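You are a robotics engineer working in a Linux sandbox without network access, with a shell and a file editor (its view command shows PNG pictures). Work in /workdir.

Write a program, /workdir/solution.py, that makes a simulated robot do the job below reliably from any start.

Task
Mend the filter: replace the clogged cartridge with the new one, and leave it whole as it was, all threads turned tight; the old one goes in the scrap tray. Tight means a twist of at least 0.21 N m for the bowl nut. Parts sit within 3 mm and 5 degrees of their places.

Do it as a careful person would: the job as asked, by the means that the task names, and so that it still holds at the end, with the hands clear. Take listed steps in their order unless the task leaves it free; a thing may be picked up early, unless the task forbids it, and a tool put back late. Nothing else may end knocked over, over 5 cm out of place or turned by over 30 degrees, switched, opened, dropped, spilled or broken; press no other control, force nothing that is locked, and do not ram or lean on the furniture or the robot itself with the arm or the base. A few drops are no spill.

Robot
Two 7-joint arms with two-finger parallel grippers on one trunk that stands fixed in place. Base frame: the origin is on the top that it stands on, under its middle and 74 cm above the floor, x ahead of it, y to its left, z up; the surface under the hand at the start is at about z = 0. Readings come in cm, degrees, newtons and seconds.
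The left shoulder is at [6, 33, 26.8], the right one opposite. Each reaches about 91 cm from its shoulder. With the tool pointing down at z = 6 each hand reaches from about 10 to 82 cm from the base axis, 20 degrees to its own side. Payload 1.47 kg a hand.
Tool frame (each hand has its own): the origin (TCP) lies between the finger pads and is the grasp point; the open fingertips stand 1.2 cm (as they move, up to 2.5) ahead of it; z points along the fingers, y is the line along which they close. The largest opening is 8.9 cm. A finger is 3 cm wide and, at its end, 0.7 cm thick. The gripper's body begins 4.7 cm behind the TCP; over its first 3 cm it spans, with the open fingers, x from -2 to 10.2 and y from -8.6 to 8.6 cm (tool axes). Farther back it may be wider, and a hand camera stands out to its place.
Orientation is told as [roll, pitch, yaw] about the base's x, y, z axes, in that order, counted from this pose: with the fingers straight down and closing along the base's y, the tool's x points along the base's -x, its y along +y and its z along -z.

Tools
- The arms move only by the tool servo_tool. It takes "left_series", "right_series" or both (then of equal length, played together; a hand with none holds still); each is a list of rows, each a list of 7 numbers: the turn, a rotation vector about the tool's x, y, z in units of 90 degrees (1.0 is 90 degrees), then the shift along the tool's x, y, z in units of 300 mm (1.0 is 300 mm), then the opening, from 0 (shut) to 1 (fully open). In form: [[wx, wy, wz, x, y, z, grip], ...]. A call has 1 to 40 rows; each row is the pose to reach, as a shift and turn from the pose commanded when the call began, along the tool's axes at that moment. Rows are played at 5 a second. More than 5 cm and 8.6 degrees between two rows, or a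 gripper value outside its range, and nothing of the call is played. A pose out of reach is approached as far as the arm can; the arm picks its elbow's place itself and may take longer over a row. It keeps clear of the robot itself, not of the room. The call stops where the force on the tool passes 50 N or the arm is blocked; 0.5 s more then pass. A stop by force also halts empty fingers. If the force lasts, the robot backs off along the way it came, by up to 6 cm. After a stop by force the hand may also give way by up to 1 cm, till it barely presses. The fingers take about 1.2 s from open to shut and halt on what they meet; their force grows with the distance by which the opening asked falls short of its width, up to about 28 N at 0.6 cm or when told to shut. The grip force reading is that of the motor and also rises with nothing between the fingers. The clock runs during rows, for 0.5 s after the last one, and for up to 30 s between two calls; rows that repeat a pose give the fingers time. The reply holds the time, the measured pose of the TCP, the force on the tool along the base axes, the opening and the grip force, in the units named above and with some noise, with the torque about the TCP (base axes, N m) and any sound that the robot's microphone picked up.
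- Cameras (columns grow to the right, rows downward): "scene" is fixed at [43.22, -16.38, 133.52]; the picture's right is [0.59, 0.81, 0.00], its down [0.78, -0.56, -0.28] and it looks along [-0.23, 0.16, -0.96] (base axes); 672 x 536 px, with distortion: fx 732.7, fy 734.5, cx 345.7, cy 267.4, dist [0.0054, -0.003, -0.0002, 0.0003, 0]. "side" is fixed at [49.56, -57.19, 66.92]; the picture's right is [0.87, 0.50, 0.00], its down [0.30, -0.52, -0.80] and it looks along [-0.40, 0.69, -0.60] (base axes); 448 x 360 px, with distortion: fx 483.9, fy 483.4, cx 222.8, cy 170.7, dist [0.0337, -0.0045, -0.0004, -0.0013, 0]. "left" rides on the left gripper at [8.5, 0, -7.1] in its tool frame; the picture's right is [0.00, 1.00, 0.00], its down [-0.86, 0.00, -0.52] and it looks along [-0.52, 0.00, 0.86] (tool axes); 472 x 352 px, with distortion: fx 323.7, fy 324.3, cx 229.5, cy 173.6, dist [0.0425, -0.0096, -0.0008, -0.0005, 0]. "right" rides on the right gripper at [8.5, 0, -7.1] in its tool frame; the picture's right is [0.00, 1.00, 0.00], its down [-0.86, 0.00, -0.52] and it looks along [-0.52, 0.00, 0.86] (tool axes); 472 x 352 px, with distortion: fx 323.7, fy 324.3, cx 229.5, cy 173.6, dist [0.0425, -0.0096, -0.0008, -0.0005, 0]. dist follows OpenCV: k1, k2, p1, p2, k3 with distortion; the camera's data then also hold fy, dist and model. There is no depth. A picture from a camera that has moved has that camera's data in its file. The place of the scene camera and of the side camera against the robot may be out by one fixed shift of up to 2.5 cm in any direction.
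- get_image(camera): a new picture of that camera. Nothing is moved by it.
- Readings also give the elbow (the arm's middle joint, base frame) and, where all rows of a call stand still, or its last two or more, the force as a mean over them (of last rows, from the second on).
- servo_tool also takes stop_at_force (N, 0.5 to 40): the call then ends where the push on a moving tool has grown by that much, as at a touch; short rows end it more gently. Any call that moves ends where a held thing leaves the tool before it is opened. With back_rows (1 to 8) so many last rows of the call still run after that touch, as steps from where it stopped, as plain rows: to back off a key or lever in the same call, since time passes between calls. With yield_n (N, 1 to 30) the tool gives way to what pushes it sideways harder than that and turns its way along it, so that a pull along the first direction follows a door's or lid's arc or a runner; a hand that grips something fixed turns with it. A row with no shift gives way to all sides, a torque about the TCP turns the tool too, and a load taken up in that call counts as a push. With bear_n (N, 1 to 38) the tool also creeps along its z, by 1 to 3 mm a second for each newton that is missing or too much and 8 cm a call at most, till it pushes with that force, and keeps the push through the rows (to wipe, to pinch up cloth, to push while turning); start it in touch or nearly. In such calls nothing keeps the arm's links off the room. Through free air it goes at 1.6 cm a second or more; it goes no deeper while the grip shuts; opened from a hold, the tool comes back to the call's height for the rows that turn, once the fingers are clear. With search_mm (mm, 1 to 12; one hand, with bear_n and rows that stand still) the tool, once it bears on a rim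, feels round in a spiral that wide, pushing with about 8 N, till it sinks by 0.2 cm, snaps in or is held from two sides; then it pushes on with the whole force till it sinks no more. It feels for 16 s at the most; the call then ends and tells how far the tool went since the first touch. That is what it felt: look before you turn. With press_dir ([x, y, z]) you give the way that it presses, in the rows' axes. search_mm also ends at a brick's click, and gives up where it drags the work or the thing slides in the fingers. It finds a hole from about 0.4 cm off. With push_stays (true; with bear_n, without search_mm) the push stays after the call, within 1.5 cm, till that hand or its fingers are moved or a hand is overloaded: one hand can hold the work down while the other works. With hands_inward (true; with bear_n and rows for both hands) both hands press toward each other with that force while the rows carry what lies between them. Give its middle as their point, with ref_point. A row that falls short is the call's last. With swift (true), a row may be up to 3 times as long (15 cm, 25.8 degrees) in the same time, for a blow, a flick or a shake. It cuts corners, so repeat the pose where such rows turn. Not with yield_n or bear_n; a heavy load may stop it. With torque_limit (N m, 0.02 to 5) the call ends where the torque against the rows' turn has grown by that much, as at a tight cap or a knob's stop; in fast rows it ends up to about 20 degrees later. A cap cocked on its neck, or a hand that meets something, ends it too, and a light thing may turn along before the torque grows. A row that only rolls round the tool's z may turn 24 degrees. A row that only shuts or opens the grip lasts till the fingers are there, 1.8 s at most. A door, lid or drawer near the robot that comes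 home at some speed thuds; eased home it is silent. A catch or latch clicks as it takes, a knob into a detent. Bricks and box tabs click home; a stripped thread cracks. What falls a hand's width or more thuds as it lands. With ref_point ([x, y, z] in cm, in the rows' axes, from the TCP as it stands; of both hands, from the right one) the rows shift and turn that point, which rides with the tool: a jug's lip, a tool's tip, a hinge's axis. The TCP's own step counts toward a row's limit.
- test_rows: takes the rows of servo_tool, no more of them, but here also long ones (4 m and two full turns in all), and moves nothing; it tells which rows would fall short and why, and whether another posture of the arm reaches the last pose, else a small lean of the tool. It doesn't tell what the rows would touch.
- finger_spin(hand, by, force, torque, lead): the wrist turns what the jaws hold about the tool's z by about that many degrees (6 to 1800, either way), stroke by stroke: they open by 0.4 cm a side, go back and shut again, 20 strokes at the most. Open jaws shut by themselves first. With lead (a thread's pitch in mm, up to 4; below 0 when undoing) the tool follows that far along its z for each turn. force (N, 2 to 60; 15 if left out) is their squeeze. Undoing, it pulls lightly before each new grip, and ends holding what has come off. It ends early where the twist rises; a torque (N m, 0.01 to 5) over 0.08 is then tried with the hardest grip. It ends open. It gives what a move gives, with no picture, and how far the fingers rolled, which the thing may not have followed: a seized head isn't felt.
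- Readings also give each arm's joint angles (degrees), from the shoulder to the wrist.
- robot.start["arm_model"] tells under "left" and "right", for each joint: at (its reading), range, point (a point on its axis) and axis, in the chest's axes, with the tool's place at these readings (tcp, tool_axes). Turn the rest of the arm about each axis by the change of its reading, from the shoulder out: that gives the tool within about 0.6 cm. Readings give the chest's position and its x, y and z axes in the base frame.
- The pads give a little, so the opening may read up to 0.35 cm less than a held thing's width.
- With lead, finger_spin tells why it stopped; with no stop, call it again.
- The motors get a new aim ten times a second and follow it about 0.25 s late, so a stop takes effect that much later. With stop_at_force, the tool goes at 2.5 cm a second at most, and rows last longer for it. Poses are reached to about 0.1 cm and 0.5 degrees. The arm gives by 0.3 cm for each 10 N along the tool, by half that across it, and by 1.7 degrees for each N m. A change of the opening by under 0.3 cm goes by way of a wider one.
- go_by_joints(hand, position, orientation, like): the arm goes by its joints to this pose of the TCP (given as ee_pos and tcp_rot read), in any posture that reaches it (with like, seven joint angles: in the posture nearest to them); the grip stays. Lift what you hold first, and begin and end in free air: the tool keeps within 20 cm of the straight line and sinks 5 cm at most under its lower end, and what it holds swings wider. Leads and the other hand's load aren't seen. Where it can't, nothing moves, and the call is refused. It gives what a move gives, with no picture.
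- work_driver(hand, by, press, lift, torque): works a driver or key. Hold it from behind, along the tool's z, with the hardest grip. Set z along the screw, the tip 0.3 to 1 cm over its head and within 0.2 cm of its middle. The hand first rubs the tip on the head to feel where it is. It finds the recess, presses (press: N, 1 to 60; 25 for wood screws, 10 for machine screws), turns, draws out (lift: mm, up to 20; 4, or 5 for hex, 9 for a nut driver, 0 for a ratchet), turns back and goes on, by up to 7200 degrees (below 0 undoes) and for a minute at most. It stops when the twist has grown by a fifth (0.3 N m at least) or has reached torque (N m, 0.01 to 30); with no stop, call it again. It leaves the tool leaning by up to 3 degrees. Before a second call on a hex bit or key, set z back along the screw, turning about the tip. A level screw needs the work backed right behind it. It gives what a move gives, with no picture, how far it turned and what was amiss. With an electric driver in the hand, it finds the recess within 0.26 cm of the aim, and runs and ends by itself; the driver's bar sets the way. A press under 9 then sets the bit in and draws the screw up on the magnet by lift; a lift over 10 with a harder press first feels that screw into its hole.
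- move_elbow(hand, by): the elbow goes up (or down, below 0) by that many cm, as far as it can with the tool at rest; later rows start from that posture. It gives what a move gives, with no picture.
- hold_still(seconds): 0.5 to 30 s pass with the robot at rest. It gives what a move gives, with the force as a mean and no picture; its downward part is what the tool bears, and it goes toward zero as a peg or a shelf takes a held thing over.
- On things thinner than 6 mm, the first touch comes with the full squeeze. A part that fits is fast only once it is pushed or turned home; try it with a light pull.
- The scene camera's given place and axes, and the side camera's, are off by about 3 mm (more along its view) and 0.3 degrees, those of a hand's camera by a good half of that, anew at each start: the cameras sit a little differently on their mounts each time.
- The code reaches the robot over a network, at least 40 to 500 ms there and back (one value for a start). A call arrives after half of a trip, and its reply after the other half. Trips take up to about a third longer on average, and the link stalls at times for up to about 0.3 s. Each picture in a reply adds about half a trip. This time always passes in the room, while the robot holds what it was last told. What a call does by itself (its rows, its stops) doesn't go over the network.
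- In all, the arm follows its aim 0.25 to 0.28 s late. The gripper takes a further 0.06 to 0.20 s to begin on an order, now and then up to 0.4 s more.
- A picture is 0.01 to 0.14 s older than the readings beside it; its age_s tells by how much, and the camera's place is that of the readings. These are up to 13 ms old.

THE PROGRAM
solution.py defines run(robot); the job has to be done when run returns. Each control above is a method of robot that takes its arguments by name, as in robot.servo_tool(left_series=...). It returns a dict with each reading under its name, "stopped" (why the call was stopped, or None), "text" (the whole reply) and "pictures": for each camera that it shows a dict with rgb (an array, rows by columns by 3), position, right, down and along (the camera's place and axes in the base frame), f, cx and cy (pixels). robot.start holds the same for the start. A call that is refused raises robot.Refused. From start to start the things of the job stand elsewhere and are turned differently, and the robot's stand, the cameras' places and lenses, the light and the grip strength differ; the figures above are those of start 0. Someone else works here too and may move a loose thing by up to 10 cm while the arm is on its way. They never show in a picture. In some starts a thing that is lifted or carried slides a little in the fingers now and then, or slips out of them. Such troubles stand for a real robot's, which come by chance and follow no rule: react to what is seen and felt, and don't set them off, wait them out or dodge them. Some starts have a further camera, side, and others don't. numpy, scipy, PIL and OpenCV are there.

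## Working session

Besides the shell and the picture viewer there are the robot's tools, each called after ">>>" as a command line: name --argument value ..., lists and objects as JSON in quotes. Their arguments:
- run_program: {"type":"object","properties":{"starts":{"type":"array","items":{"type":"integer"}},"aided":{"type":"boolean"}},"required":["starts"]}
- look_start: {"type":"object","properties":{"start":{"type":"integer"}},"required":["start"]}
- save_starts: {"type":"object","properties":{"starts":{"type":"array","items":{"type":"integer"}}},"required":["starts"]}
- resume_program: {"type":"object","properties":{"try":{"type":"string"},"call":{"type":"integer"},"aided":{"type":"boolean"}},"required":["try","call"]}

Start 0 reads:
clock: 0.0
left_ee_pos: [37.29, 27.46, 39.98]
left_tcp_rot: [0.0, 0.0, 0.0]
left_wrist_force: [0.1, 0.0, -1.0]
left_ft_torque: [0.03, -0.01, -0.03]
left_grip_width: 8.9
left_finger_force: 0.0
left_joint angles: [67.6, -40.0, -35.1, 114.4, -22.0, 99.4, -144.4]
left_elbow: [2.63, 48.58, 51.88]
right_ee_pos: [37.84, -10.03, 33.89]
right_tcp_rot: [0.0, 0.0, 0.0]
right_wrist_force: [-0.2, 0.0, -0.5]
right_ft_torque: [0.01, 0.0, 0.0]
right_grip_width: 8.87
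right_finger_force: 0.0
right_joint angles: [53.4, -17.3, -14.8, 115.8, -4.4, 81.0, -140.1]
right_elbow: [4.76, -37.07, 56.53]
chest position: [-0.0, -0.02, 26.8]
chest axes: [[1.0, -0.0004, 0.0], [0.0004, 1.0, 0.0], [0.0, 0.0, 1.0]]
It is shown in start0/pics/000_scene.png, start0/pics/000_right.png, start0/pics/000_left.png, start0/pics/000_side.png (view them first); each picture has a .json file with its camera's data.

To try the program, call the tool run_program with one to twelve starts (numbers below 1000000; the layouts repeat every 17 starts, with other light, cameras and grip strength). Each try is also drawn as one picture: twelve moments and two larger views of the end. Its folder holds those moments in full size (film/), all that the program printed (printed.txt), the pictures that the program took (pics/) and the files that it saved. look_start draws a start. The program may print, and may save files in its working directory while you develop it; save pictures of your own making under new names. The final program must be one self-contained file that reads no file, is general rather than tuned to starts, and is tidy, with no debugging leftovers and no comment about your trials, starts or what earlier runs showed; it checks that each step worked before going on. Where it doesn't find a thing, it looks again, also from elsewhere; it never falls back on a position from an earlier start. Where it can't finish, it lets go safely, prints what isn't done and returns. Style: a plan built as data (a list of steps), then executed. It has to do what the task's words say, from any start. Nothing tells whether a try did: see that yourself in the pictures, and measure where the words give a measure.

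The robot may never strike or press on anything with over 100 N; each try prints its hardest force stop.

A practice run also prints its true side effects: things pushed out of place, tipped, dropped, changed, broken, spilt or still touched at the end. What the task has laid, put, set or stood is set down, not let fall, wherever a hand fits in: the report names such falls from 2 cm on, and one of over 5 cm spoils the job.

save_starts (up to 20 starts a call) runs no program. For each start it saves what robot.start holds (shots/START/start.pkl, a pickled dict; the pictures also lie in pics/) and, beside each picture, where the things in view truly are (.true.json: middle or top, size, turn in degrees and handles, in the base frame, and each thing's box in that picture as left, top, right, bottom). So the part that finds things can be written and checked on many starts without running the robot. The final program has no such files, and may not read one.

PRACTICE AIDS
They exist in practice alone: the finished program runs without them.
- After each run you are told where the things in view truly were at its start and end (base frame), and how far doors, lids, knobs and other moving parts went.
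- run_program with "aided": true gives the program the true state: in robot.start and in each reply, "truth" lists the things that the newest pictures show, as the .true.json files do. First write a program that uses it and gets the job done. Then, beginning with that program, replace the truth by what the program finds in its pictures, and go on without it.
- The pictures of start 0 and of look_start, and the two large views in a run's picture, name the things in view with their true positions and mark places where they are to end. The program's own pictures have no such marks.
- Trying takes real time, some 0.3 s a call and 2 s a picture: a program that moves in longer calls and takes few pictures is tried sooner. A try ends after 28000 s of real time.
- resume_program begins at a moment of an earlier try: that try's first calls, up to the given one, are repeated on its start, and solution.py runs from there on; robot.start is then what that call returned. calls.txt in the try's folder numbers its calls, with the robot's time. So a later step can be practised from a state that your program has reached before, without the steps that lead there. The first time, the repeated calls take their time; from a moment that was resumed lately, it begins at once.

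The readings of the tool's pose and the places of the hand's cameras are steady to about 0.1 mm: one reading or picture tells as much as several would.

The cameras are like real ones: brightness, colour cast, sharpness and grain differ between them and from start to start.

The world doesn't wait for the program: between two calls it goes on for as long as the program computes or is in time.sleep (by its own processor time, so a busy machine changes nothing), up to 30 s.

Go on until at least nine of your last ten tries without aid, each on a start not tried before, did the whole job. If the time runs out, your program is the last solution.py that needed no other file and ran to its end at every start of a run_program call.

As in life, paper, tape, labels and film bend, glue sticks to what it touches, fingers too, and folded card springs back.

```bash
cd /workdir; ls -laR . | head -50; for f in start0/pics/*.json; do echo $f; cat $f; echo; done; nproc; python3 -c "import cv2, scipy, numpy; print(cv2.__version__, scipy.__version__, numpy.__version__)"
```

```text
.:
total 16
drwxr-xr-x  4 agent agent 4096 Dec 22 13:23 .
drwxr-xr-x 22 root  root  4096 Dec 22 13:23 ..
drwxr-xr-x  2 agent agent 4096 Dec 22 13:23 pics
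drwxr-xr-x  3 agent agent 4096 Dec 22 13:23 start0

./pics:
total 8
drwxr-xr-x 2 agent agent 4096 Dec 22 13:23 .
drwxr-xr-x 4 agent agent 4096 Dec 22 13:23 ..

./start0:
total 12
drwxr-xr-x 3 agent agent 4096 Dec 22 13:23 .
drwxr-xr-x 4 agent agent 4096 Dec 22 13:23 ..
drwxr-xr-x 2 agent agent 4096 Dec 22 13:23 pics

./start0/pics:
total 1052
drwxr-xr-x 2 agent agent   4096 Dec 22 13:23 .
drwxr-xr-x 3 agent agent   4096 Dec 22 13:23 ..
-rw-r--r-- 1 agent agent    269 Jan  1  1970 000_left.json
-rw-r--r-- 1 agent agent 175003 Jan  1  1970 000_left.png
-rw-r--r-- 1 agent agent    275 Jan  1  1970 000_right.json
-rw-r--r-- 1 agent agent 175228 Jan  1  1970 000_right.png
-rw-r--r-- 1 agent agent    272 Jan  1  1970 000_scene.json
-rw-r--r-- 1 agent agent 449894 Jan  1  1970 000_scene.png
-rw-r--r-- 1 agent agent    271 Jan  1  1970 000_side.json
-rw-r--r-- 1 agent agent 246285 Jan  1  1970 000_side.png
start0/pics/000_left.json
{"position": [28.82, 27.5, 47.04], "right": [0.0008, 1.0, -0.0004], "down": [0.856, -0.0006, 0.517], "along": [0.517, -0.0008, -0.856], "f": 323.7, "cx": 229.5, "cy": 173.6, "fy": 324.3, "dist": [0.0425, -0.0096, -0.0008, -0.0005, 0], "model": "radial", "age_s": 0.021}
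start0/pics/000_right.json
{"position": [29.33, -10.05, 40.97], "right": [0.0012, 1.0, -0.0003], "down": [0.8558, -0.0008, 0.5173], "along": [0.5173, -0.0009, -0.8558], "f": 323.7, "cx": 229.5, "cy": 173.6, "fy": 324.3, "dist": [0.0425, -0.0096, -0.0008, -0.0005, 0], "model": "radial", "age_s": 0.026}
start0/pics/000_scene.json
{"position": [43.22, -16.38, 133.52], "right": [0.5875, 0.8092, 0.0], "down": [0.7767, -0.5639, -0.2805], "along": [-0.227, 0.1648, -0.9599], "f": 732.7, "cx": 345.7, "cy": 267.4, "fy": 734.5, "dist": [0.0054, -0.003, -0.0002, 0.0003, 0], "model": "radial", "age_s": 0.07}
start0/pics/000_side.json
{"position": [49.56, -57.19, 66.92], "right": [0.866, 0.5, 0.0], "down": [0.3018, -0.5227, -0.7973], "along": [-0.3987, 0.6905, -0.6036], "f": 483.9, "cx": 222.8, "cy": 170.7, "fy": 483.4, "dist": [0.0337, -0.0045, -0.0004, -0.0013, 0], "model": "radial", "age_s": 0.073}
2
4.12.0 1.16.1 2.3.5
```

View /workdir/start0/pics/000_scene.png

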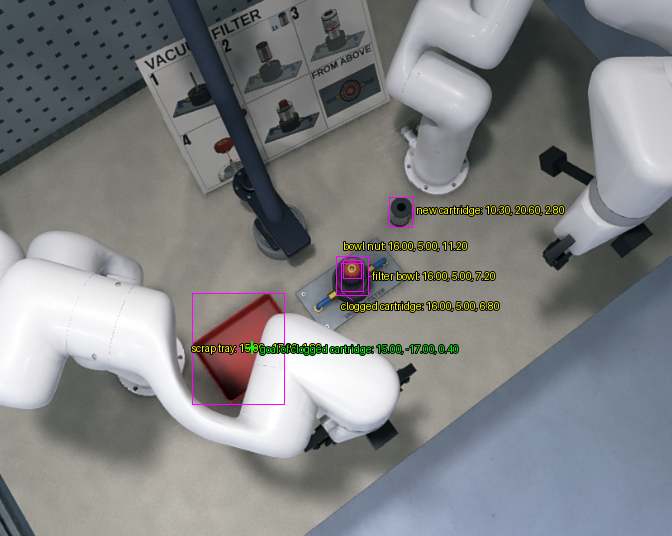

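View /workdir/start0/pics/000_right.png

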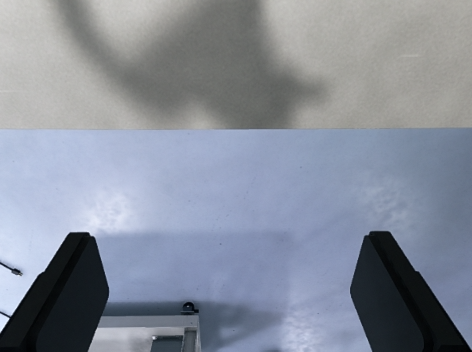

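View /workdir/start0/pics/000_left.png

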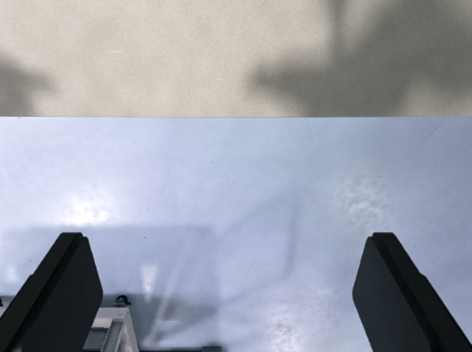

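View /workdir/start0/pics/000_side.png

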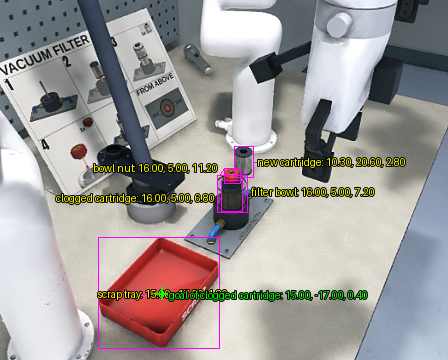

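>>> save_starts --starts '[0,1,2,3,4,5,6,7,8,9,10,11,12,13,14,15,16]'

```text
shots/0: start.pkl, pics/000_scene.true.json, pics/000_right.true.json, pics/000_left.true.json, pics/000_side.true.json
shots/1: start.pkl, pics/000_scene.true.json, pics/000_right.true.json, pics/000_left.true.json, pics/000_side.true.json
shots/2: start.pkl, pics/000_scene.true.json, pics/000_right.true.json, pics/000_left.true.json, pics/000_side.true.json
shots/3: start.pkl, pics/000_scene.true.json, pics/000_right.true.json, pics/000_left.true.json, pics/000_side.true.json
shots/4: start.pkl, pics/000_scene.true.json, pics/000_right.true.json, pics/000_left.true.json, pics/000_side.true.json
shots/5: start.pkl, pics/000_scene.true.json, pics/000_right.true.json, pics/000_left.true.json, pics/000_side.true.json
shots/6: start.pkl, pics/000_scene.true.json, pics/000_right.true.json, pics/000_left.true.json, pics/000_side.true.json
shots/7: start.pkl, pics/000_scene.true.json, pics/000_right.true.json, pics/000_left.true.json, pics/000_side.true.json
shots/8: start.pkl, pics/000_scene.true.json, pics/000_right.true.json, pics/000_left.true.json, pics/000_side.true.json
shots/9: start.pkl, pics/000_scene.true.json, pics/000_right.true.json, pics/000_left.true.json, pics/000_side.true.json
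shots/10: start.pkl, pics/000_scene.true.json, pics/000_right.true.json, pics/000_left.true.json, pics/000_side.true.json
shots/11: start.pkl, pics/000_scene.true.json, pics/000_right.true.json, pics/000_left.true.json, pics/000_side.true.json
shots/12: start.pkl, pics/000_scene.true.json, pics/000_right.true.json, pics/000_left.true.json, pics/000_side.true.json
shots/13: start.pkl, pics/000_scene.true.json, pics/000_right.true.json, pics/000_left.true.json, pics/000_side.true.json
shots/14: start.pkl, pics/000_scene.true.json, pics/000_right.true.json, pics/000_left.true.json, pics/000_side.true.json
shots/15: start.pkl, pics/000_scene.true.json, pics/000_right.true.json, pics/000_left.true.json, pics/000_side.true.json
shots/16: start.pkl, pics/000_scene.true.json, pics/000_right.true.json, pics/000_left.true.json, pics/000_side.true.json
```

```bash
cd /workdir; ls shots/0 shots/0/pics; cat shots/0/pics/000_scene.true.json; echo; python3 -c "
import pickle,numpy as np
s=pickle.load(open('shots/0/start.pkl','rb'))
for k,v in s.items():
    if k=='pictures':
        for c,p in v.items(): print(c,{a:(b if a!='rgb' else b.shape) for a,b in p.items()})
    else: print(k,':',v)
"
python3 -c "
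import pickle,json
for i in range(17):
    s=pickle.load(open(f'/workdir/shots/{i}/start.pkl','rb'))
    print(i,list(s['pictures']),s['left_ee_pos'],s['right_ee_pos'],s['left_tcp_rot'],s['chest position'],s['pictures']['scene']['position'],s['pictures'].get('side',{}).get('position'))
    for t in json.load(open(f'/workdir/shots/{i}/pics/000_scene.true.json')): print('   ',t)
"
```

```text
shots/0:
pics
start.pkl

shots/0/pics:
000_left.json
000_left.png
000_left.true.json
000_right.json
000_right.png
000_right.true.json
000_scene.json
000_scene.png
000_scene.true.json
000_side.json
000_side.png
000_side.true.json
{"time_s": 0.0, "things": [{"name": "new cartridge", "centre": [10.3, 20.6, 2.8], "size": [4.0, 4.0, 5.5], "yaw": -147.0, "tilt": 0, "foot_top_z": [0.0, 5.5], "box": [389, 197, 412, 227]}, {"name": "filter bowl", "centre": [16.0, 5.0, 7.2], "size": [5.6, 5.5, 6.3], "yaw": 90.0, "tilt": 0, "foot_top_z": [4.0, 10.3], "box": [336, 256, 368, 295]}, {"name": "bowl nut", "centre": [16.0, 5.0, 11.2], "size": [3.0, 3.0, 1.8], "yaw": 90.0, "tilt": 0, "foot_top_z": [10.3, 12.0], "box": [343, 260, 361, 278]}, {"name": "clogged cartridge", "centre": [16.0, 5.0, 6.8], "size": [4.0, 4.0, 5.5], "yaw": 90.0, "tilt": 0, "foot_top_z": [4.0, 9.5], "box": [341, 263, 363, 291]}, {"name": "scrap", "top": [15.0, -17.0, 0.4], "size": [16.4, 12.4], "yaw": 90.0}, {"name": "scrap tray", "centre": [15.0, -17.0, 1.8], "size": [17.0, 13.0, 3.5], "yaw": 90.0, "tilt": 0, "foot_top_z": [0.0, 3.5], "box": [192, 293, 284, 404]}]}
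stopped : None
text : clock: 0.0
left_ee_pos: [37.29, 27.46, 39.98]
left_tcp_rot: [0.0, 0.0, 0.0]
left_wrist_force: [0.1, 0.0, -1.0]
left_ft_torque: [0.03, -0.01, -0.03]
left_grip_width: 8.9
left_finger_force: 0.0
left_joint angles: [67.6, -40.0, -35.1, 114.4, -22.0, 99.4, -144.4]
left_elbow: [2.63, 48.58, 51.88]
right_ee_pos: [37.84, -10.03, 33.89]
right_tcp_rot: [0.0, 0.0, 0.0]
right_wrist_force: [-0.2, 0.0, -0.5]
right_ft_torque: [0.01, 0.0, 0.0]
right_grip_width: 8.87
right_finger_force: 0.0
right_joint angles: [53.4, -17.3, -14.8, 115.8, -4.4, 81.0, -140.1]
right_elbow: [4.76, -37.07, 56.53]
chest position: [-0.0, -0.02, 26.8]
chest axes: [[1.0, -0.0004, 0.0], [0.0004, 1.0, 0.0], [0.0, 0.0, 1.0]]
clock : 0.0
left_ee_pos : [37.29, 27.46, 39.98]
left_tcp_rot : [0.0, 0.0, 0.0]
left_wrist_force : [0.1, 0.0, -1.0]
left_ft_torque : [0.03, -0.01, -0.03]
left_grip_width : 8.9
left_finger_force : 0.0
left_joint angles : [67.6, -40.0, -35.1, 114.4, -22.0, 99.4, -144.4]
left_elbow : [2.63, 48.58, 51.88]
right_ee_pos : [37.84, -10.03, 33.89]
right_tcp_rot : [0.0, 0.0, 0.0]
right_wrist_force : [-0.2, 0.0, -0.5]
right_ft_torque : [0.01, 0.0, 0.0]
right_grip_width : 8.87
right_finger_force : 0.0
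right_joint angles : [53.4, -17.3, -14.8, 115.8, -4.4, 81.0, -140.1]
right_elbow : [4.76, -37.07, 56.53]
chest position : [-0.0, -0.02, 26.8]
chest axes : [[1.0, -0.0004, 0.0], [0.0004, 1.0, 0.0], [0.0, 0.0, 1.0]]
scene {'position': array([ 43.22, -16.38, 133.52]), 'right': array([0.5875, 0.8092, 0.    ]), 'down': array([ 0.7767, -0.5639, -0.2805]), 'along': array([-0.227 ,  0.1648, -0.9599]), 'f': 732.7, 'cx': 345.7, 'cy': 267.4, 'fy': 734.5, 'dist': array([ 0.0054, -0.003 , -0.0002,  0.0003,  0.    ]), 'model': 'radial', 'age_s': 0.07, 'rgb': (536, 672, 3)}
right {'position': array([ 29.33, -10.05,  40.97]), 'right': array([ 1.2e-03,  1.0e+00, -3.0e-04]), 'down': array([ 8.558e-01, -8.000e-04,  5.173e-01]), 'along': array([ 0.5173, -0.0009, -0.8558]), 'f': 323.7, 'cx': 229.5, 'cy': 173.6, 'fy': 324.3, 'dist': array([ 0.0425, -0.0096, -0.0008, -0.0005,  0.    ]), 'model': 'radial', 'age_s': 0.026, 'rgb': (352, 472, 3)}
left {'position': array([28.82, 27.5 , 47.04]), 'right': array([ 8.e-04,  1.e+00, -4.e-04]), 'down': array([ 8.56e-01, -6.00e-04,  5.17e-01]), 'along': array([ 5.17e-01, -8.00e-04, -8.56e-01]), 'f': 323.7, 'cx': 229.5, 'cy': 173.6, 'fy': 324.3, 'dist': array([ 0.0425, -0.0096, -0.0008, -0.0005,  0.    ]), 'model': 'radial', 'age_s': 0.021, 'rgb': (352, 472, 3)}
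side {'position': array([ 49.56, -57.19,  66.92]), 'right': array([0.866, 0.5  , 0.   ]), 'down': array([ 0.3018, -0.5227, -0.7973]), 'along': array([-0.3987,  0.6905, -0.6036]), 'f': 483.9, 'cx': 222.8, 'cy': 170.7, 'fy': 483.4, 'dist': array([ 0.0337, -0.0045, -0.0004, -0.0013,  0.    ]), 'model': 'radial', 'age_s': 0.073, 'rgb': (360, 448, 3)}
arm_model : {'left': {'at': [67.63, -40.03, -35.09, 114.42, -21.98, 99.38, -144.43], 'range': [[-175.0, 175.0], [-116.0, 118.0], [-175.0, 175.0], [-3.0, 181.0], [-175.0, 175.0], [-95.0, 178.0], [-175.0, 175.0]], 'point': [[6.0, 33.0, 0.0], [6.0, 33.0, 0.0], [-1.17, 50.43, 22.44], [2.87, 48.53, 25.2], [31.09, 31.91, 37.86], [31.09, 31.91, 37.86], [37.27, 27.48, 28.16]], 'axis': [[0.0, 0.0, -1.0], [0.9247, 0.3806, 0.0], [0.2448, -0.5948, -0.7657], [0.5891, 0.7185, -0.3697], [-0.8024, 0.5742, -0.1626], [0.582, 0.8132, -0.0004], [0.0006, 0.0001, 1.0]], 'slides': [False, False, False, False, False, False, False], 'tcp': [37.26, 27.48, 13.18], 'tool_axes': [[-1.0, 0.0003, 0.0006], [0.0003, 1.0, -0.0001], [-0.0006, -0.0001, -1.0]]}, 'right': {'at': [53.42, -17.34, -14.85, 115.8, -4.43, 81.02, -140.07], 'range': [[-175.0, 175.0], [-116.0, 118.0], [-175.0, 175.0], [-3.0, 181.0], [-175.0, 175.0], [-95.0, 178.0], [-175.0, 175.0]], 'point': [[6.0, -33.0, 0.0], [6.0, -33.0, 0.0], [0.8, -40.01, 27.97], [4.76, -36.92, 29.48], [32.02, -14.91, 31.77], [32.02, -14.91, 31.77], [37.85, -10.03, 22.07]], 'axis': [[0.0, 0.0, 1.0], [-0.803, 0.596, 0.0], [-0.1776, -0.2393, 0.9546], [-0.6304, 0.7725, 0.0764], [0.7577, 0.6337, -0.156], [-0.6416, 0.7671, 0.0], [0.0, 0.0001, -1.0]], 'slides': [False, False, False, False, False, False, False], 'tcp': [37.85, -10.03, 7.09], 'tool_axes': [[-1.0, 0.0005, 0.0], [0.0004, 1.0, 0.0001], [0.0, 0.0001, -1.0]]}}
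0 ['scene', 'right', 'left', 'side'] [37.29, 27.46, 39.98] [37.84, -10.03, 33.89] [0.0, 0.0, 0.0] [-0.0, -0.02, 26.8] [ 43.22 -16.38 133.52] [ 49.56 -57.19  66.92]
    time_s
    things
1 ['scene', 'right', 'left', 'side'] [39.85, 23.54, 29.64] [37.75, -10.43, 38.65] [0.0, 0.0, 0.0] [-0.02, -0.0, 26.8] [67.78 27.82 95.46] [109.24  72.31  93.17]
    time_s
    things
2 ['scene', 'right', 'left', 'side'] [44.02, 48.81, 34.25] [46.29, 0.38, 37.01] [0.0, -0.1, 0.0] [-0.01, 0.0, 26.81] [ 56.59  -6.11 133.69] [-21.31 -32.77  81.5 ]
    time_s
    things
3 ['scene', 'right', 'left', 'side'] [38.81, -5.19, 32.05] [35.35, -53.78, 40.59] [0.0, 0.0, 0.0] [-0.01, -0.02, 26.8] [-13.06  -1.98 128.32] [ 52.39 -59.76  86.4 ]
    time_s
    things
4 ['scene', 'right', 'left', 'side'] [31.66, -4.81, 39.59] [35.01, -53.68, 36.3] [0.0, 0.0, 0.0] [0.0, 0.01, 26.83] [ 34.58 -29.9  104.01] [  0.52 -84.64  81.64]
    time_s
    things
5 ['scene', 'right', 'left', 'side'] [37.11, 27.65, 31.98] [38.41, -7.66, 36.43] [0.0, 0.0, 0.0] [0.01, -0.0, 26.79] [51.08 36.21 97.  ] [115.75  44.79  62.41]
    time_s
    things
6 ['scene', 'right', 'left', 'side'] [38.05, 26.33, 34.12] [38.89, -4.57, 30.12] [0.0, 0.0, 0.0] [-0.01, 0.01, 26.8] [70.35 39.95 97.09] [131.16  62.71  92.03]
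    time_s
    things
7 ['scene', 'right', 'left', 'side'] [38.22, 43.23, 31.44] [38.46, 7.22, 33.3] [0.0, 0.0, 0.0] [-0.0, 0.01, 26.81] [47.69 26.85 99.2 ] [ 37.12 104.15  61.67]
    time_s
    things
8 ['scene', 'right', 'left', 'side'] [31.56, -5.41, 39.17] [36.48, -52.67, 34.39] [0.0, 0.0, 0.0] [0.0, 0.0, 26.79] [13.93 -3.13 95.99] [ -62.17 -126.65  100.52]
    time_s
    things
9 ['scene', 'right', 'left', 'side'] [43.25, 47.29, 29.8] [39.13, 1.04, 38.16] [0.0, 0.0, 0.0] [-0.01, -0.01, 26.79] [-8.59  1.62 76.71] [  3.9  -27.81  90.34]
    time_s
    things
10 ['scene', 'right', 'left', 'side'] [36.5, 28.42, 30.76] [38.65, -6.29, 31.57] [0.0, -0.1, 0.0] [0.01, 0.0, 26.81] [61.21 39.08 91.41] [-7.34 26.56 64.48]
    time_s
    things
11 ['scene', 'right', 'left', 'side'] [46.28, -0.52, 29.85] [36.91, -52.36, 35.1] [0.0, 0.0, 0.0] [-0.0, -0.0, 26.79] [ 29.4  -13.39 102.75] [  3.4  -89.7   69.32]
    time_s
    things
12 ['scene', 'right', 'left', 'side'] [39.15, -1.04, 37.05] [39.46, -35.14, 32.91] [0.0, 0.0, 0.0] [0.02, -0.0, 26.8] [ -8.31   4.99 105.87] [-72.43 -46.85 102.05]
    time_s
    things
13 ['scene', 'right', 'left', 'side'] [34.53, 30.82, 38.65] [39.12, 1.7, 37.96] [0.0, 0.0, 0.0] [0.02, -0.01, 26.8] [ 29.45   8.32 106.14] [101.45 -71.83 135.87]
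    time_s
    things
14 ['scene', 'right', 'left', 'side'] [31.91, -2.94, 39.5] [18.62, -70.99, 37.65] [0.0, 0.0, 0.0] [-0.01, 0.02, 26.8] [ 45.79 -44.07 101.89] [-22.76  17.43  81.25]
    time_s
    things
15 ['scene', 'right', 'left', 'side'] [43.38, 36.38, 31.27] [31.92, -2.5, 36.77] [0.0, 0.0, 0.0] [-0.01, 0.01, 26.79] [70.79 38.85 96.46] [143.95  72.56 133.6 ]
    time_s
    things
16 ['scene', 'right', 'left', 'side'] [39.04, -2.92, 27.62] [39.01, -50.87, 29.77] [0.0, 0.0, -0.1] [-0.0, 0.01, 26.79] [-4.7  -7.19 96.86] [ -4.02 -93.89  59.52]
    time_s
    things
```

```bash
cd /workdir; python3 -c "
import pickle,json
for i in range(17):
    s=pickle.load(open(f'/workdir/shots/{i}/start.pkl','rb'))
    print(i, s['arm_model']['left']['point'][0],s['arm_model']['right']['point'][0], {c:(p['rgb'].shape,p['f']) for c,p in s['pictures'].items()})
    seen={}
    for c in s['pictures']:
      for t in json.load(open(f'/workdir/shots/{i}/pics/000_{c}.true.json'))['things']: seen.setdefault(t['name'],[t,[]])[1].append(c)
    for n,(t,cs) in seen.items(): print('   ',n,t.get('centre',t.get('top')),t['size'],t['yaw'],t.get('foot_top_z'),cs)
"
cat > mont.py <<'E'
import sys,cv2,numpy as np
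def mont(ims,cols,out,scale=1):
    h=max(i.shape[0] for i in ims);w=max(i.shape[1] for i in ims)
    rows=(len(ims)+cols-1)//cols
    M=np.zeros((rows*h,cols*w,3),np.uint8)
    for k,i in enumerate(ims): M[k//cols*h:k//cols*h+i.shape[0],k%cols*w:k%cols*w+i.shape[1]]=i
    if scale!=1: M=cv2.resize(M,None,fx=scale,fy=scale,interpolation=cv2.INTER_CUBIC if scale>1 else cv2.INTER_AREA)
    cv2.imwrite(out,M)
if __name__=='__main__':
    mont([cv2.imread(f) for f in sys.argv[4:]],int(sys.argv[2]),sys.argv[1],float(sys.argv[3]))
E
mkdir -p v
python3 mont.py v/s1.png 3 1 shots/{0,1,2,3,4,5}/pics/000_scene.png
python3 mont.py v/s2.png 3 1 shots/{6,7,8,9,10,11}/pics/000_scene.png
python3 mont.py v/s3.png 3 1 shots/{12,13,14,15,16}/pics/000_scene.png
python3 mont.py v/d1.png 4 1 shots/{0,1,2,3,4,5,6,7,8,9,10,11,12,13,14,16}/pics/000_side.png
```

```text
0 [6.0, 33.0, 0.0] [6.0, -33.0, 0.0] {'scene': ((536, 672, 3), 732.7), 'right': ((352, 472, 3), 323.7), 'left': ((352, 472, 3), 323.7), 'side': ((360, 448, 3), 483.9)}
    new cartridge [10.3, 20.6, 2.8] [4.0, 4.0, 5.5] -147.0 [0.0, 5.5] ['scene', 'right', 'left', 'side']
    filter bowl [16.0, 5.0, 7.2] [5.6, 5.5, 6.3] 90.0 [4.0, 10.3] ['scene', 'right', 'left', 'side']
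    bowl nut [16.0, 5.0, 11.2] [3.0, 3.0, 1.8] 90.0 [10.3, 12.0] ['scene', 'right', 'left', 'side']
    clogged cartridge [16.0, 5.0, 6.8] [4.0, 4.0, 5.5] 90.0 [4.0, 9.5] ['scene', 'right', 'left', 'side']
    scrap [15.0, -17.0, 0.4] [16.4, 12.4] 90.0 None ['scene', 'right', 'left', 'side']
    scrap tray [15.0, -17.0, 1.8] [17.0, 13.0, 3.5] 90.0 [0.0, 3.5] ['scene', 'right', 'left', 'side']
1 [6.0, 33.0, 0.0] [6.0, -33.0, 0.0] {'scene': ((536, 672, 3), 592.0), 'right': ((352, 472, 3), 323.7), 'left': ((352, 472, 3), 323.7), 'side': ((360, 448, 3), 503.3)}
    new cartridge [20.5, 7.3, 2.8] [4.0, 4.0, 5.5] 99.0 [0.0, 5.5] ['scene', 'right', 'left', 'side']
    filter bowl [45.0, 11.0, 7.2] [5.6, 5.5, 6.3] -180.0 [4.0, 10.3] ['scene', 'right', 'left', 'side']
    bowl nut [45.0, 11.0, 11.2] [3.0, 3.0, 1.8] -180.0 [10.3, 12.0] ['scene', 'right', 'left', 'side']
    clogged cartridge [45.0, 11.0, 6.8] [4.0, 4.0, 5.5] 180.0 [4.0, 9.5] ['scene', 'right', 'left', 'side']
    scrap [67.0, 10.0, 0.4] [16.4, 12.4] 180.0 None ['scene', 'right', 'left', 'side']
    vacuum filter leaflet [57.3, -23.8, 13.3] [42.0, 19.3, 26.5] -170.0 [0.0, 26.5] ['scene', 'right', 'left', 'side']
    scrap tray [67.0, 10.0, 1.8] [17.0, 13.0, 3.5] 180.0 [0.0, 3.5] ['scene', 'right', 'left', 'side']
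2 [6.0, 33.0, 0.0] [6.0, -33.0, 0.0] {'scene': ((536, 672, 3), 732.7), 'right': ((352, 472, 3), 323.7), 'left': ((352, 472, 3), 323.7), 'side': ((360, 448, 3), 370.1)}
    new cartridge [22.2, 27.6, 2.8] [4.0, 4.0, 5.5] 173.0 [0.0, 5.5] ['scene', 'right', 'left', 'side']
    filter bowl [16.0, 15.0, 7.2] [5.6, 5.5, 6.3] 90.0 [4.0, 10.3] ['scene', 'right', 'left', 'side']
    bowl nut [16.0, 15.0, 11.2] [3.0, 3.0, 1.8] 90.0 [10.3, 12.0] ['scene', 'right', 'left', 'side']
    clogged cartridge [16.0, 15.0, 6.8] [4.0, 4.0, 5.5] 90.0 [4.0, 9.5] ['scene', 'right', 'left', 'side']
    scrap [15.0, -7.0, 0.4] [16.4, 12.4] 90.0 None ['scene', 'right', 'left', 'side']
3 [6.0, 33.0, 0.0] [6.0, -33.0, 0.0] {'scene': ((536, 672, 3), 732.7), 'right': ((352, 472, 3), 323.7), 'left': ((352, 472, 3), 323.7), 'side': ((360, 448, 3), 435.5)}
    new cartridge [37.0, -37.6, 2.8] [4.0, 4.0, 5.5] -125.0 [0.0, 5.5] ['scene', 'right', 'left', 'side']
    filter bowl [19.0, -25.0, 7.2] [5.6, 5.5, 6.3] -90.0 [4.0, 10.3] ['scene', 'right', 'left', 'side']
    bowl nut [19.0, -25.0, 11.2] [3.0, 3.0, 1.8] -90.0 [10.3, 12.0] ['scene', 'right', 'left', 'side']
    clogged cartridge [19.0, -25.0, 6.8] [4.0, 4.0, 5.5] -90.0 [4.0, 9.5] ['scene', 'right', 'left', 'side']
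    scrap [20.0, -3.0, 0.4] [16.4, 12.4] -90.0 None ['scene', 'right', 'left', 'side']
    vacuum filter leaflet [57.5, -21.6, 13.3] [42.0, 19.3, 26.5] -79.0 [0.0, 26.5] ['scene', 'right', 'left', 'side']
    scrap tray [20.0, -3.0, 1.8] [17.0, 13.0, 3.5] -90.0 [0.0, 3.5] ['scene', 'right', 'left', 'side']
4 [6.0, 33.0, 0.0] [6.0, -33.0, 0.0] {'scene': ((536, 672, 3), 721.5), 'right': ((352, 472, 3), 323.7), 'left': ((352, 472, 3), 323.7), 'side': ((360, 448, 3), 503.3)}
    new cartridge [20.5, -46.8, 2.8] [4.0, 4.0, 5.5] -43.0 [0.0, 5.5] ['scene', 'right', 'left', 'side']
    filter bowl [24.0, -30.0, 7.2] [5.6, 5.5, 6.3] -90.0 [4.0, 10.3] ['scene', 'right', 'left', 'side']
    bowl nut [24.0, -30.0, 11.2] [3.0, 3.0, 1.8] -90.0 [10.3, 12.0] ['scene', 'right', 'left', 'side']
    clogged cartridge [24.0, -30.0, 6.8] [4.0, 4.0, 5.5] -90.0 [4.0, 9.5] ['scene', 'right', 'left', 'side']
    scrap [25.0, -8.0, 0.4] [16.4, 12.4] -90.0 None ['scene', 'right', 'left', 'side']
    vacuum filter leaflet [51.0, -42.7, 13.3] [42.0, 19.3, 26.5] -79.0 [0.0, 26.5] ['scene', 'right', 'left', 'side']
    scrap tray [25.0, -8.0, 1.8] [17.0, 13.0, 3.5] -90.0 [0.0, 3.5] ['scene', 'right', 'left', 'side']
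5 [6.0, 33.0, 0.0] [6.0, -33.0, 0.0] {'scene': ((536, 672, 3), 618.3), 'right': ((352, 472, 3), 323.7), 'left': ((352, 472, 3), 323.7), 'side': ((360, 448, 3), 474.8)}
    new cartridge [44.2, 18.0, 2.8] [4.0, 4.0, 5.5] -141.0 [0.0, 5.5] ['scene', 'right', 'left', 'side']
    filter bowl [45.0, 11.0, 7.2] [5.6, 5.5, 6.3] 180.0 [4.0, 10.3] ['scene', 'right', 'left', 'side']
    bowl nut [45.0, 11.0, 11.2] [3.0, 3.0, 1.8] 180.0 [10.3, 12.0] ['scene', 'right', 'left', 'side']
    clogged cartridge [45.0, 11.0, 6.8] [4.0, 4.0, 5.5] 180.0 [4.0, 9.5] ['scene', 'right', 'left', 'side']
    scrap [67.0, 10.0, 0.4] [16.4, 12.4] 180.0 None ['scene', 'right', 'left', 'side']
    vacuum filter leaflet [56.5, -16.7, 13.3] [42.0, 19.3, 26.5] 164.0 [0.0, 26.5] ['scene', 'right', 'left', 'side']
6 [6.0, 33.0, 0.0] [6.0, -33.0, 0.0] {'scene': ((536, 672, 3), 676.1), 'right': ((352, 472, 3), 323.7), 'left': ((352, 472, 3), 323.7), 'side': ((360, 448, 3), 503.3)}
    new cartridge [27.2, 23.1, 2.8] [4.0, 4.0, 5.5] 1.0 [0.0, 5.5] ['scene', 'right', 'left', 'side']
    filter bowl [45.0, 11.0, 7.2] [5.6, 5.5, 6.3] 180.0 [4.0, 10.3] ['scene', 'right', 'left', 'side']
    bowl nut [45.0, 11.0, 11.2] [3.0, 3.0, 1.8] 180.0 [10.3, 12.0] ['scene', 'right', 'left', 'side']
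    clogged cartridge [45.0, 11.0, 6.8] [4.0, 4.0, 5.5] 180.0 [4.0, 9.5] ['scene', 'right', 'left', 'side']
    scrap [67.0, 10.0, 0.4] [16.4, 12.4] 180.0 None ['scene', 'right', 'left', 'side']
    vacuum filter leaflet [36.9, -11.7, 13.3] [42.0, 19.3, 26.5] 177.0 [0.0, 26.5] ['scene', 'right', 'left', 'side']
    scrap tray [67.0, 10.0, 1.8] [17.0, 13.0, 3.5] 180.0 [0.0, 3.5] ['scene', 'right', 'left', 'side']
7 [6.0, 33.0, 0.0] [6.0, -33.0, 0.0] {'scene': ((536, 672, 3), 573.2), 'right': ((352, 472, 3), 323.7), 'left': ((352, 472, 3), 323.7), 'side': ((360, 448, 3), 483.3)}
    new cartridge [23.3, 31.6, 2.8] [4.0, 4.0, 5.5] -26.0 [0.0, 5.5] ['scene', 'right', 'left', 'side']
    filter bowl [31.1, 25.5, 7.2] [5.6, 5.5, 6.3] -135.0 [4.0, 10.3] ['scene', 'right', 'left', 'side']
    bowl nut [31.1, 25.5, 11.2] [3.0, 3.0, 1.8] -135.0 [10.3, 12.0] ['scene', 'right', 'left', 'side']
    clogged cartridge [31.1, 25.5, 6.8] [4.0, 4.0, 5.5] -135.0 [4.0, 9.5] ['scene', 'right', 'left', 'side']
    scrap [47.4, 40.3, 0.4] [16.4, 12.4] -135.0 None ['scene', 'right', 'left', 'side']
    scrap tray [47.4, 40.3, 1.8] [17.0, 13.0, 3.5] -135.0 [0.0, 3.5] ['scene', 'right', 'left', 'side']
    vacuum filter leaflet [62.3, 12.7, 13.3] [42.0, 19.3, 26.5] -119.0 [0.0, 26.5] ['scene', 'right', 'left', 'side']
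8 [6.0, 33.0, 0.0] [6.0, -33.0, 0.0] {'scene': ((536, 672, 3), 482.2), 'right': ((352, 472, 3), 323.7), 'left': ((352, 472, 3), 323.7), 'side': ((360, 448, 3), 503.3)}
    new cartridge [18.1, -51.7, 2.8] [4.0, 4.0, 5.5] -111.0 [0.0, 5.5] ['scene', 'right', 'left', 'side']
    filter bowl [24.0, -30.0, 7.2] [5.6, 5.5, 6.3] -90.0 [4.0, 10.3] ['scene', 'right', 'left', 'side']
    bowl nut [24.0, -30.0, 11.2] [3.0, 3.0, 1.8] -90.0 [10.3, 12.0] ['scene', 'right', 'left', 'side']
    clogged cartridge [24.0, -30.0, 6.8] [4.0, 4.0, 5.5] -90.0 [4.0, 9.5] ['scene', 'right', 'left', 'side']
    scrap [25.0, -8.0, 0.4] [16.4, 12.4] -90.0 None ['scene', 'right', 'left', 'side']
    vacuum filter leaflet [60.7, -41.3, 13.3] [42.0, 19.3, 26.5] -109.0 [0.0, 26.5] ['scene', 'right', 'left', 'side']
    scrap tray [25.0, -8.0, 1.8] [17.0, 13.0, 3.5] -90.0 [0.0, 3.5] ['scene', 'right', 'left', 'side']
9 [6.0, 33.0, 0.0] [6.0, -33.0, 0.0] {'scene': ((536, 672, 3), 337.7), 'right': ((352, 472, 3), 323.7), 'left': ((352, 472, 3), 323.7), 'side': ((360, 448, 3), 383.5)}
    new cartridge [24.7, 25.8, 2.8] [4.0, 4.0, 5.5] 0.0 [0.0, 5.5] ['scene', 'right', 'left', 'side']
    filter bowl [16.0, 20.0, 7.2] [5.6, 5.5, 6.3] 90.0 [4.0, 10.3] ['scene', 'right', 'left', 'side']
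    bowl nut [16.0, 20.0, 11.2] [3.0, 3.0, 1.8] 90.0 [10.3, 12.0] ['scene', 'right', 'left', 'side']
    clogged cartridge [16.0, 20.0, 6.8] [4.0, 4.0, 5.5] 90.0 [4.0, 9.5] ['scene', 'right', 'left', 'side']
    scrap [15.0, -2.0, 0.4] [16.4, 12.4] 90.0 None ['scene', 'right', 'left', 'side']
    scrap tray [15.0, -2.0, 1.8] [17.0, 13.0, 3.5] 90.0 [0.0, 3.5] ['scene', 'right', 'left', 'side']
10 [6.0, 33.0, 0.0] [6.0, -33.0, 0.0] {'scene': ((536, 672, 3), 732.7), 'right': ((352, 472, 3), 323.7), 'left': ((352, 472, 3), 323.7), 'side': ((360, 448, 3), 503.3)}
    new cartridge [32.9, 4.0, 2.8] [4.0, 4.0, 5.5] 108.0 [0.0, 5.5] ['scene', 'right', 'left', 'side']
    filter bowl [45.0, 11.0, 7.2] [5.6, 5.5, 6.3] 180.0 [4.0, 10.3] ['scene', 'right', 'left', 'side']
    bowl nut [45.0, 11.0, 11.2] [3.0, 3.0, 1.8] 180.0 [10.3, 12.0] ['scene', 'right', 'left', 'side']
    clogged cartridge [45.0, 11.0, 6.8] [4.0, 4.0, 5.5] 180.0 [4.0, 9.5] ['scene', 'right', 'left', 'side']
    scrap [67.0, 10.0, 0.4] [16.4, 12.4] 180.0 None ['scene', 'right', 'left', 'side']
    vacuum filter leaflet [57.0, -13.0, 13.3] [42.0, 19.3, 26.5] -173.0 [0.0, 26.5] ['scene', 'right', 'left', 'side']
    scrap tray [67.0, 10.0, 1.8] [17.0, 13.0, 3.5] 180.0 [0.0, 3.5] ['scene', 'right', 'left', 'side']
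11 [6.0, 33.0, 0.0] [6.0, -33.0, 0.0] {'scene': ((536, 672, 3), 732.7), 'right': ((352, 472, 3), 323.7), 'left': ((352, 472, 3), 323.7), 'side': ((360, 448, 3), 456.1)}
    new cartridge [23.2, -44.1, 2.8] [4.0, 4.0, 5.5] 162.0 [0.0, 5.5] ['scene', 'right', 'left', 'side']
    filter bowl [24.0, -30.0, 7.2] [5.6, 5.5, 6.3] -90.0 [4.0, 10.3] ['scene', 'right', 'left', 'side']
    bowl nut [24.0, -30.0, 11.2] [3.0, 3.0, 1.8] -90.0 [10.3, 12.0] ['scene', 'right', 'left', 'side']
    clogged cartridge [24.0, -30.0, 6.8] [4.0, 4.0, 5.5] -90.0 [4.0, 9.5] ['scene', 'right', 'left', 'side']
    scrap [25.0, -8.0, 0.4] [16.4, 12.4] -90.0 None ['scene', 'right', 'left', 'side']
    scrap tray [25.0, -8.0, 1.8] [17.0, 13.0, 3.5] -90.0 [0.0, 3.5] ['scene', 'right', 'left', 'side']
    vacuum filter leaflet [58.1, -34.7, 13.3] [42.0, 19.3, 26.5] -77.0 [0.0, 26.5] ['scene', 'right', 'left', 'side']
    box of nitrile gloves [68.0, 27.5, 3.3] [21.5, 12.2, 6.6] -15.0 [0.0, 6.6] ['scene', 'right', 'left', 'side']
12 [6.0, 33.0, 0.0] [6.0, -33.0, 0.0] {'scene': ((536, 672, 3), 505.6), 'right': ((352, 472, 3), 323.7), 'left': ((352, 472, 3), 323.7), 'side': ((360, 448, 3), 503.3)}
    new cartridge [2.0, -17.4, 2.8] [4.0, 4.0, 5.5] -26.0 [0.0, 5.5] ['scene', 'right', 'left', 'side']
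    filter bowl [9.0, -5.0, 7.2] [5.6, 5.5, 6.3] -90.0 [4.0, 10.3] ['scene', 'right', 'left', 'side']
    bowl nut [9.0, -5.0, 11.2] [3.0, 3.0, 1.8] -90.0 [10.3, 12.0] ['scene', 'right', 'left', 'side']
    clogged cartridge [9.0, -5.0, 6.8] [4.0, 4.0, 5.5] -90.0 [4.0, 9.5] ['scene', 'right', 'left', 'side']
    scrap [10.0, 17.0, 0.4] [16.4, 12.4] -90.0 None ['scene', 'right', 'left', 'side']
    vacuum filter leaflet [40.9, -9.6, 13.3] [42.0, 19.3, 26.5] -107.0 [0.0, 26.5] ['scene', 'right', 'left', 'side']
    torch [53.0, -62.5, 2.2] [16.7, 4.4, 4.4] -35.0 [0.0, 4.4] ['scene', 'right', 'left', 'side']
13 [6.0, 33.0, 0.0] [6.0, -33.0, 0.0] {'scene': ((536, 672, 3), 638.9), 'right': ((352, 472, 3), 323.7), 'left': ((352, 472, 3), 323.7), 'side': ((360, 448, 3), 503.3)}
    new cartridge [30.0, 24.1, 2.8] [4.0, 4.0, 5.5] 134.0 [0.0, 5.5] ['scene', 'right', 'left', 'side']
    filter bowl [16.0, 10.0, 7.2] [5.6, 5.5, 6.3] 90.0 [4.0, 10.3] ['scene', 'right', 'left', 'side']
    bowl nut [16.0, 10.0, 11.2] [3.0, 3.0, 1.8] 90.0 [10.3, 12.0] ['scene', 'right', 'left', 'side']
    clogged cartridge [16.0, 10.0, 6.8] [4.0, 4.0, 5.5] 90.0 [4.0, 9.5] ['scene', 'right', 'left', 'side']
    scrap [15.0, -12.0, 0.4] [16.4, 12.4] 90.0 None ['scene', 'right', 'left', 'side']
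14 [6.0, 33.0, 0.0] [6.0, -33.0, 0.0] {'scene': ((536, 672, 3), 592.0), 'right': ((352, 472, 3), 323.7), 'left': ((352, 472, 3), 323.7), 'side': ((360, 448, 3), 496.5)}
    new cartridge [19.8, -44.4, 2.8] [4.0, 4.0, 5.5] -165.0 [0.0, 5.5] ['scene', 'right', 'left', 'side']
    filter bowl [19.0, -25.0, 7.2] [5.6, 5.5, 6.3] -90.0 [4.0, 10.3] ['scene', 'right', 'left', 'side']
    bowl nut [19.0, -25.0, 11.2] [3.0, 3.0, 1.8] -90.0 [10.3, 12.0] ['scene', 'right', 'left', 'side']
    clogged cartridge [19.0, -25.0, 6.8] [4.0, 4.0, 5.5] -90.0 [4.0, 9.5] ['scene', 'right', 'left', 'side']
    scrap [20.0, -3.0, 0.4] [16.4, 12.4] -90.0 None ['scene', 'right', 'left', 'side']
    scrap tray [20.0, -3.0, 1.8] [17.0, 13.0, 3.5] -90.0 [0.0, 3.5] ['scene', 'right', 'left', 'side']
15 [6.0, 33.0, 0.0] [6.0, -33.0, 0.0] {'scene': ((536, 672, 3), 613.1), 'right': ((352, 472, 3), 323.7), 'left': ((352, 472, 3), 323.7), 'side': ((360, 448, 3), 503.3)}
    new cartridge [35.8, 20.6, 2.8] [4.0, 4.0, 5.5] 31.0 [0.0, 5.5] ['scene', 'right', 'left', 'side']
    filter bowl [45.0, 11.0, 7.2] [5.6, 5.5, 6.3] 180.0 [4.0, 10.3] ['scene', 'right', 'left', 'side']
    bowl nut [45.0, 11.0, 11.2] [3.0, 3.0, 1.8] 180.0 [10.3, 12.0] ['scene', 'right', 'left', 'side']
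    clogged cartridge [45.0, 11.0, 6.8] [4.0, 4.0, 5.5] 180.0 [4.0, 9.5] ['scene', 'right', 'left', 'side']
    scrap [67.0, 10.0, 0.4] [16.4, 12.4] 180.0 None ['scene', 'right', 'left', 'side']
    vacuum filter leaflet [40.2, -13.9, 13.3] [42.0, 19.3, 26.5] 176.0 [0.0, 26.5] ['scene', 'right', 'left', 'side']
16 [6.0, 33.0, 0.0] [6.0, -33.0, 0.0] {'scene': ((536, 672, 3), 702.6), 'right': ((352, 472, 3), 323.7), 'left': ((352, 472, 3), 323.7), 'side': ((360, 448, 3), 455.5)}
    new cartridge [26.6, -54.4, 2.8] [4.0, 4.0, 5.5] 100.0 [0.0, 5.5] ['scene', 'right', 'left', 'side']
    filter bowl [19.0, -25.0, 7.2] [5.6, 5.5, 6.3] -90.0 [4.0, 10.3] ['scene', 'right', 'left', 'side']
    bowl nut [19.0, -25.0, 11.2] [3.0, 3.0, 1.8] -90.0 [10.3, 12.0] ['scene', 'right', 'left', 'side']
    clogged cartridge [19.0, -25.0, 6.8] [4.0, 4.0, 5.5] -90.0 [4.0, 9.5] ['scene', 'right', 'left', 'side']
    scrap [20.0, -3.0, 0.4] [16.4, 12.4] -90.0 None ['scene', 'right', 'left', 'side']
    vacuum filter leaflet [46.0, -19.2, 13.3] [42.0, 19.3, 26.5] -86.0 [0.0, 26.5] ['scene', 'right', 'left', 'side']
    scrap tray [20.0, -3.0, 1.8] [17.0, 13.0, 3.5] -90.0 [0.0, 3.5] ['scene', 'right', 'left', 'side']
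```

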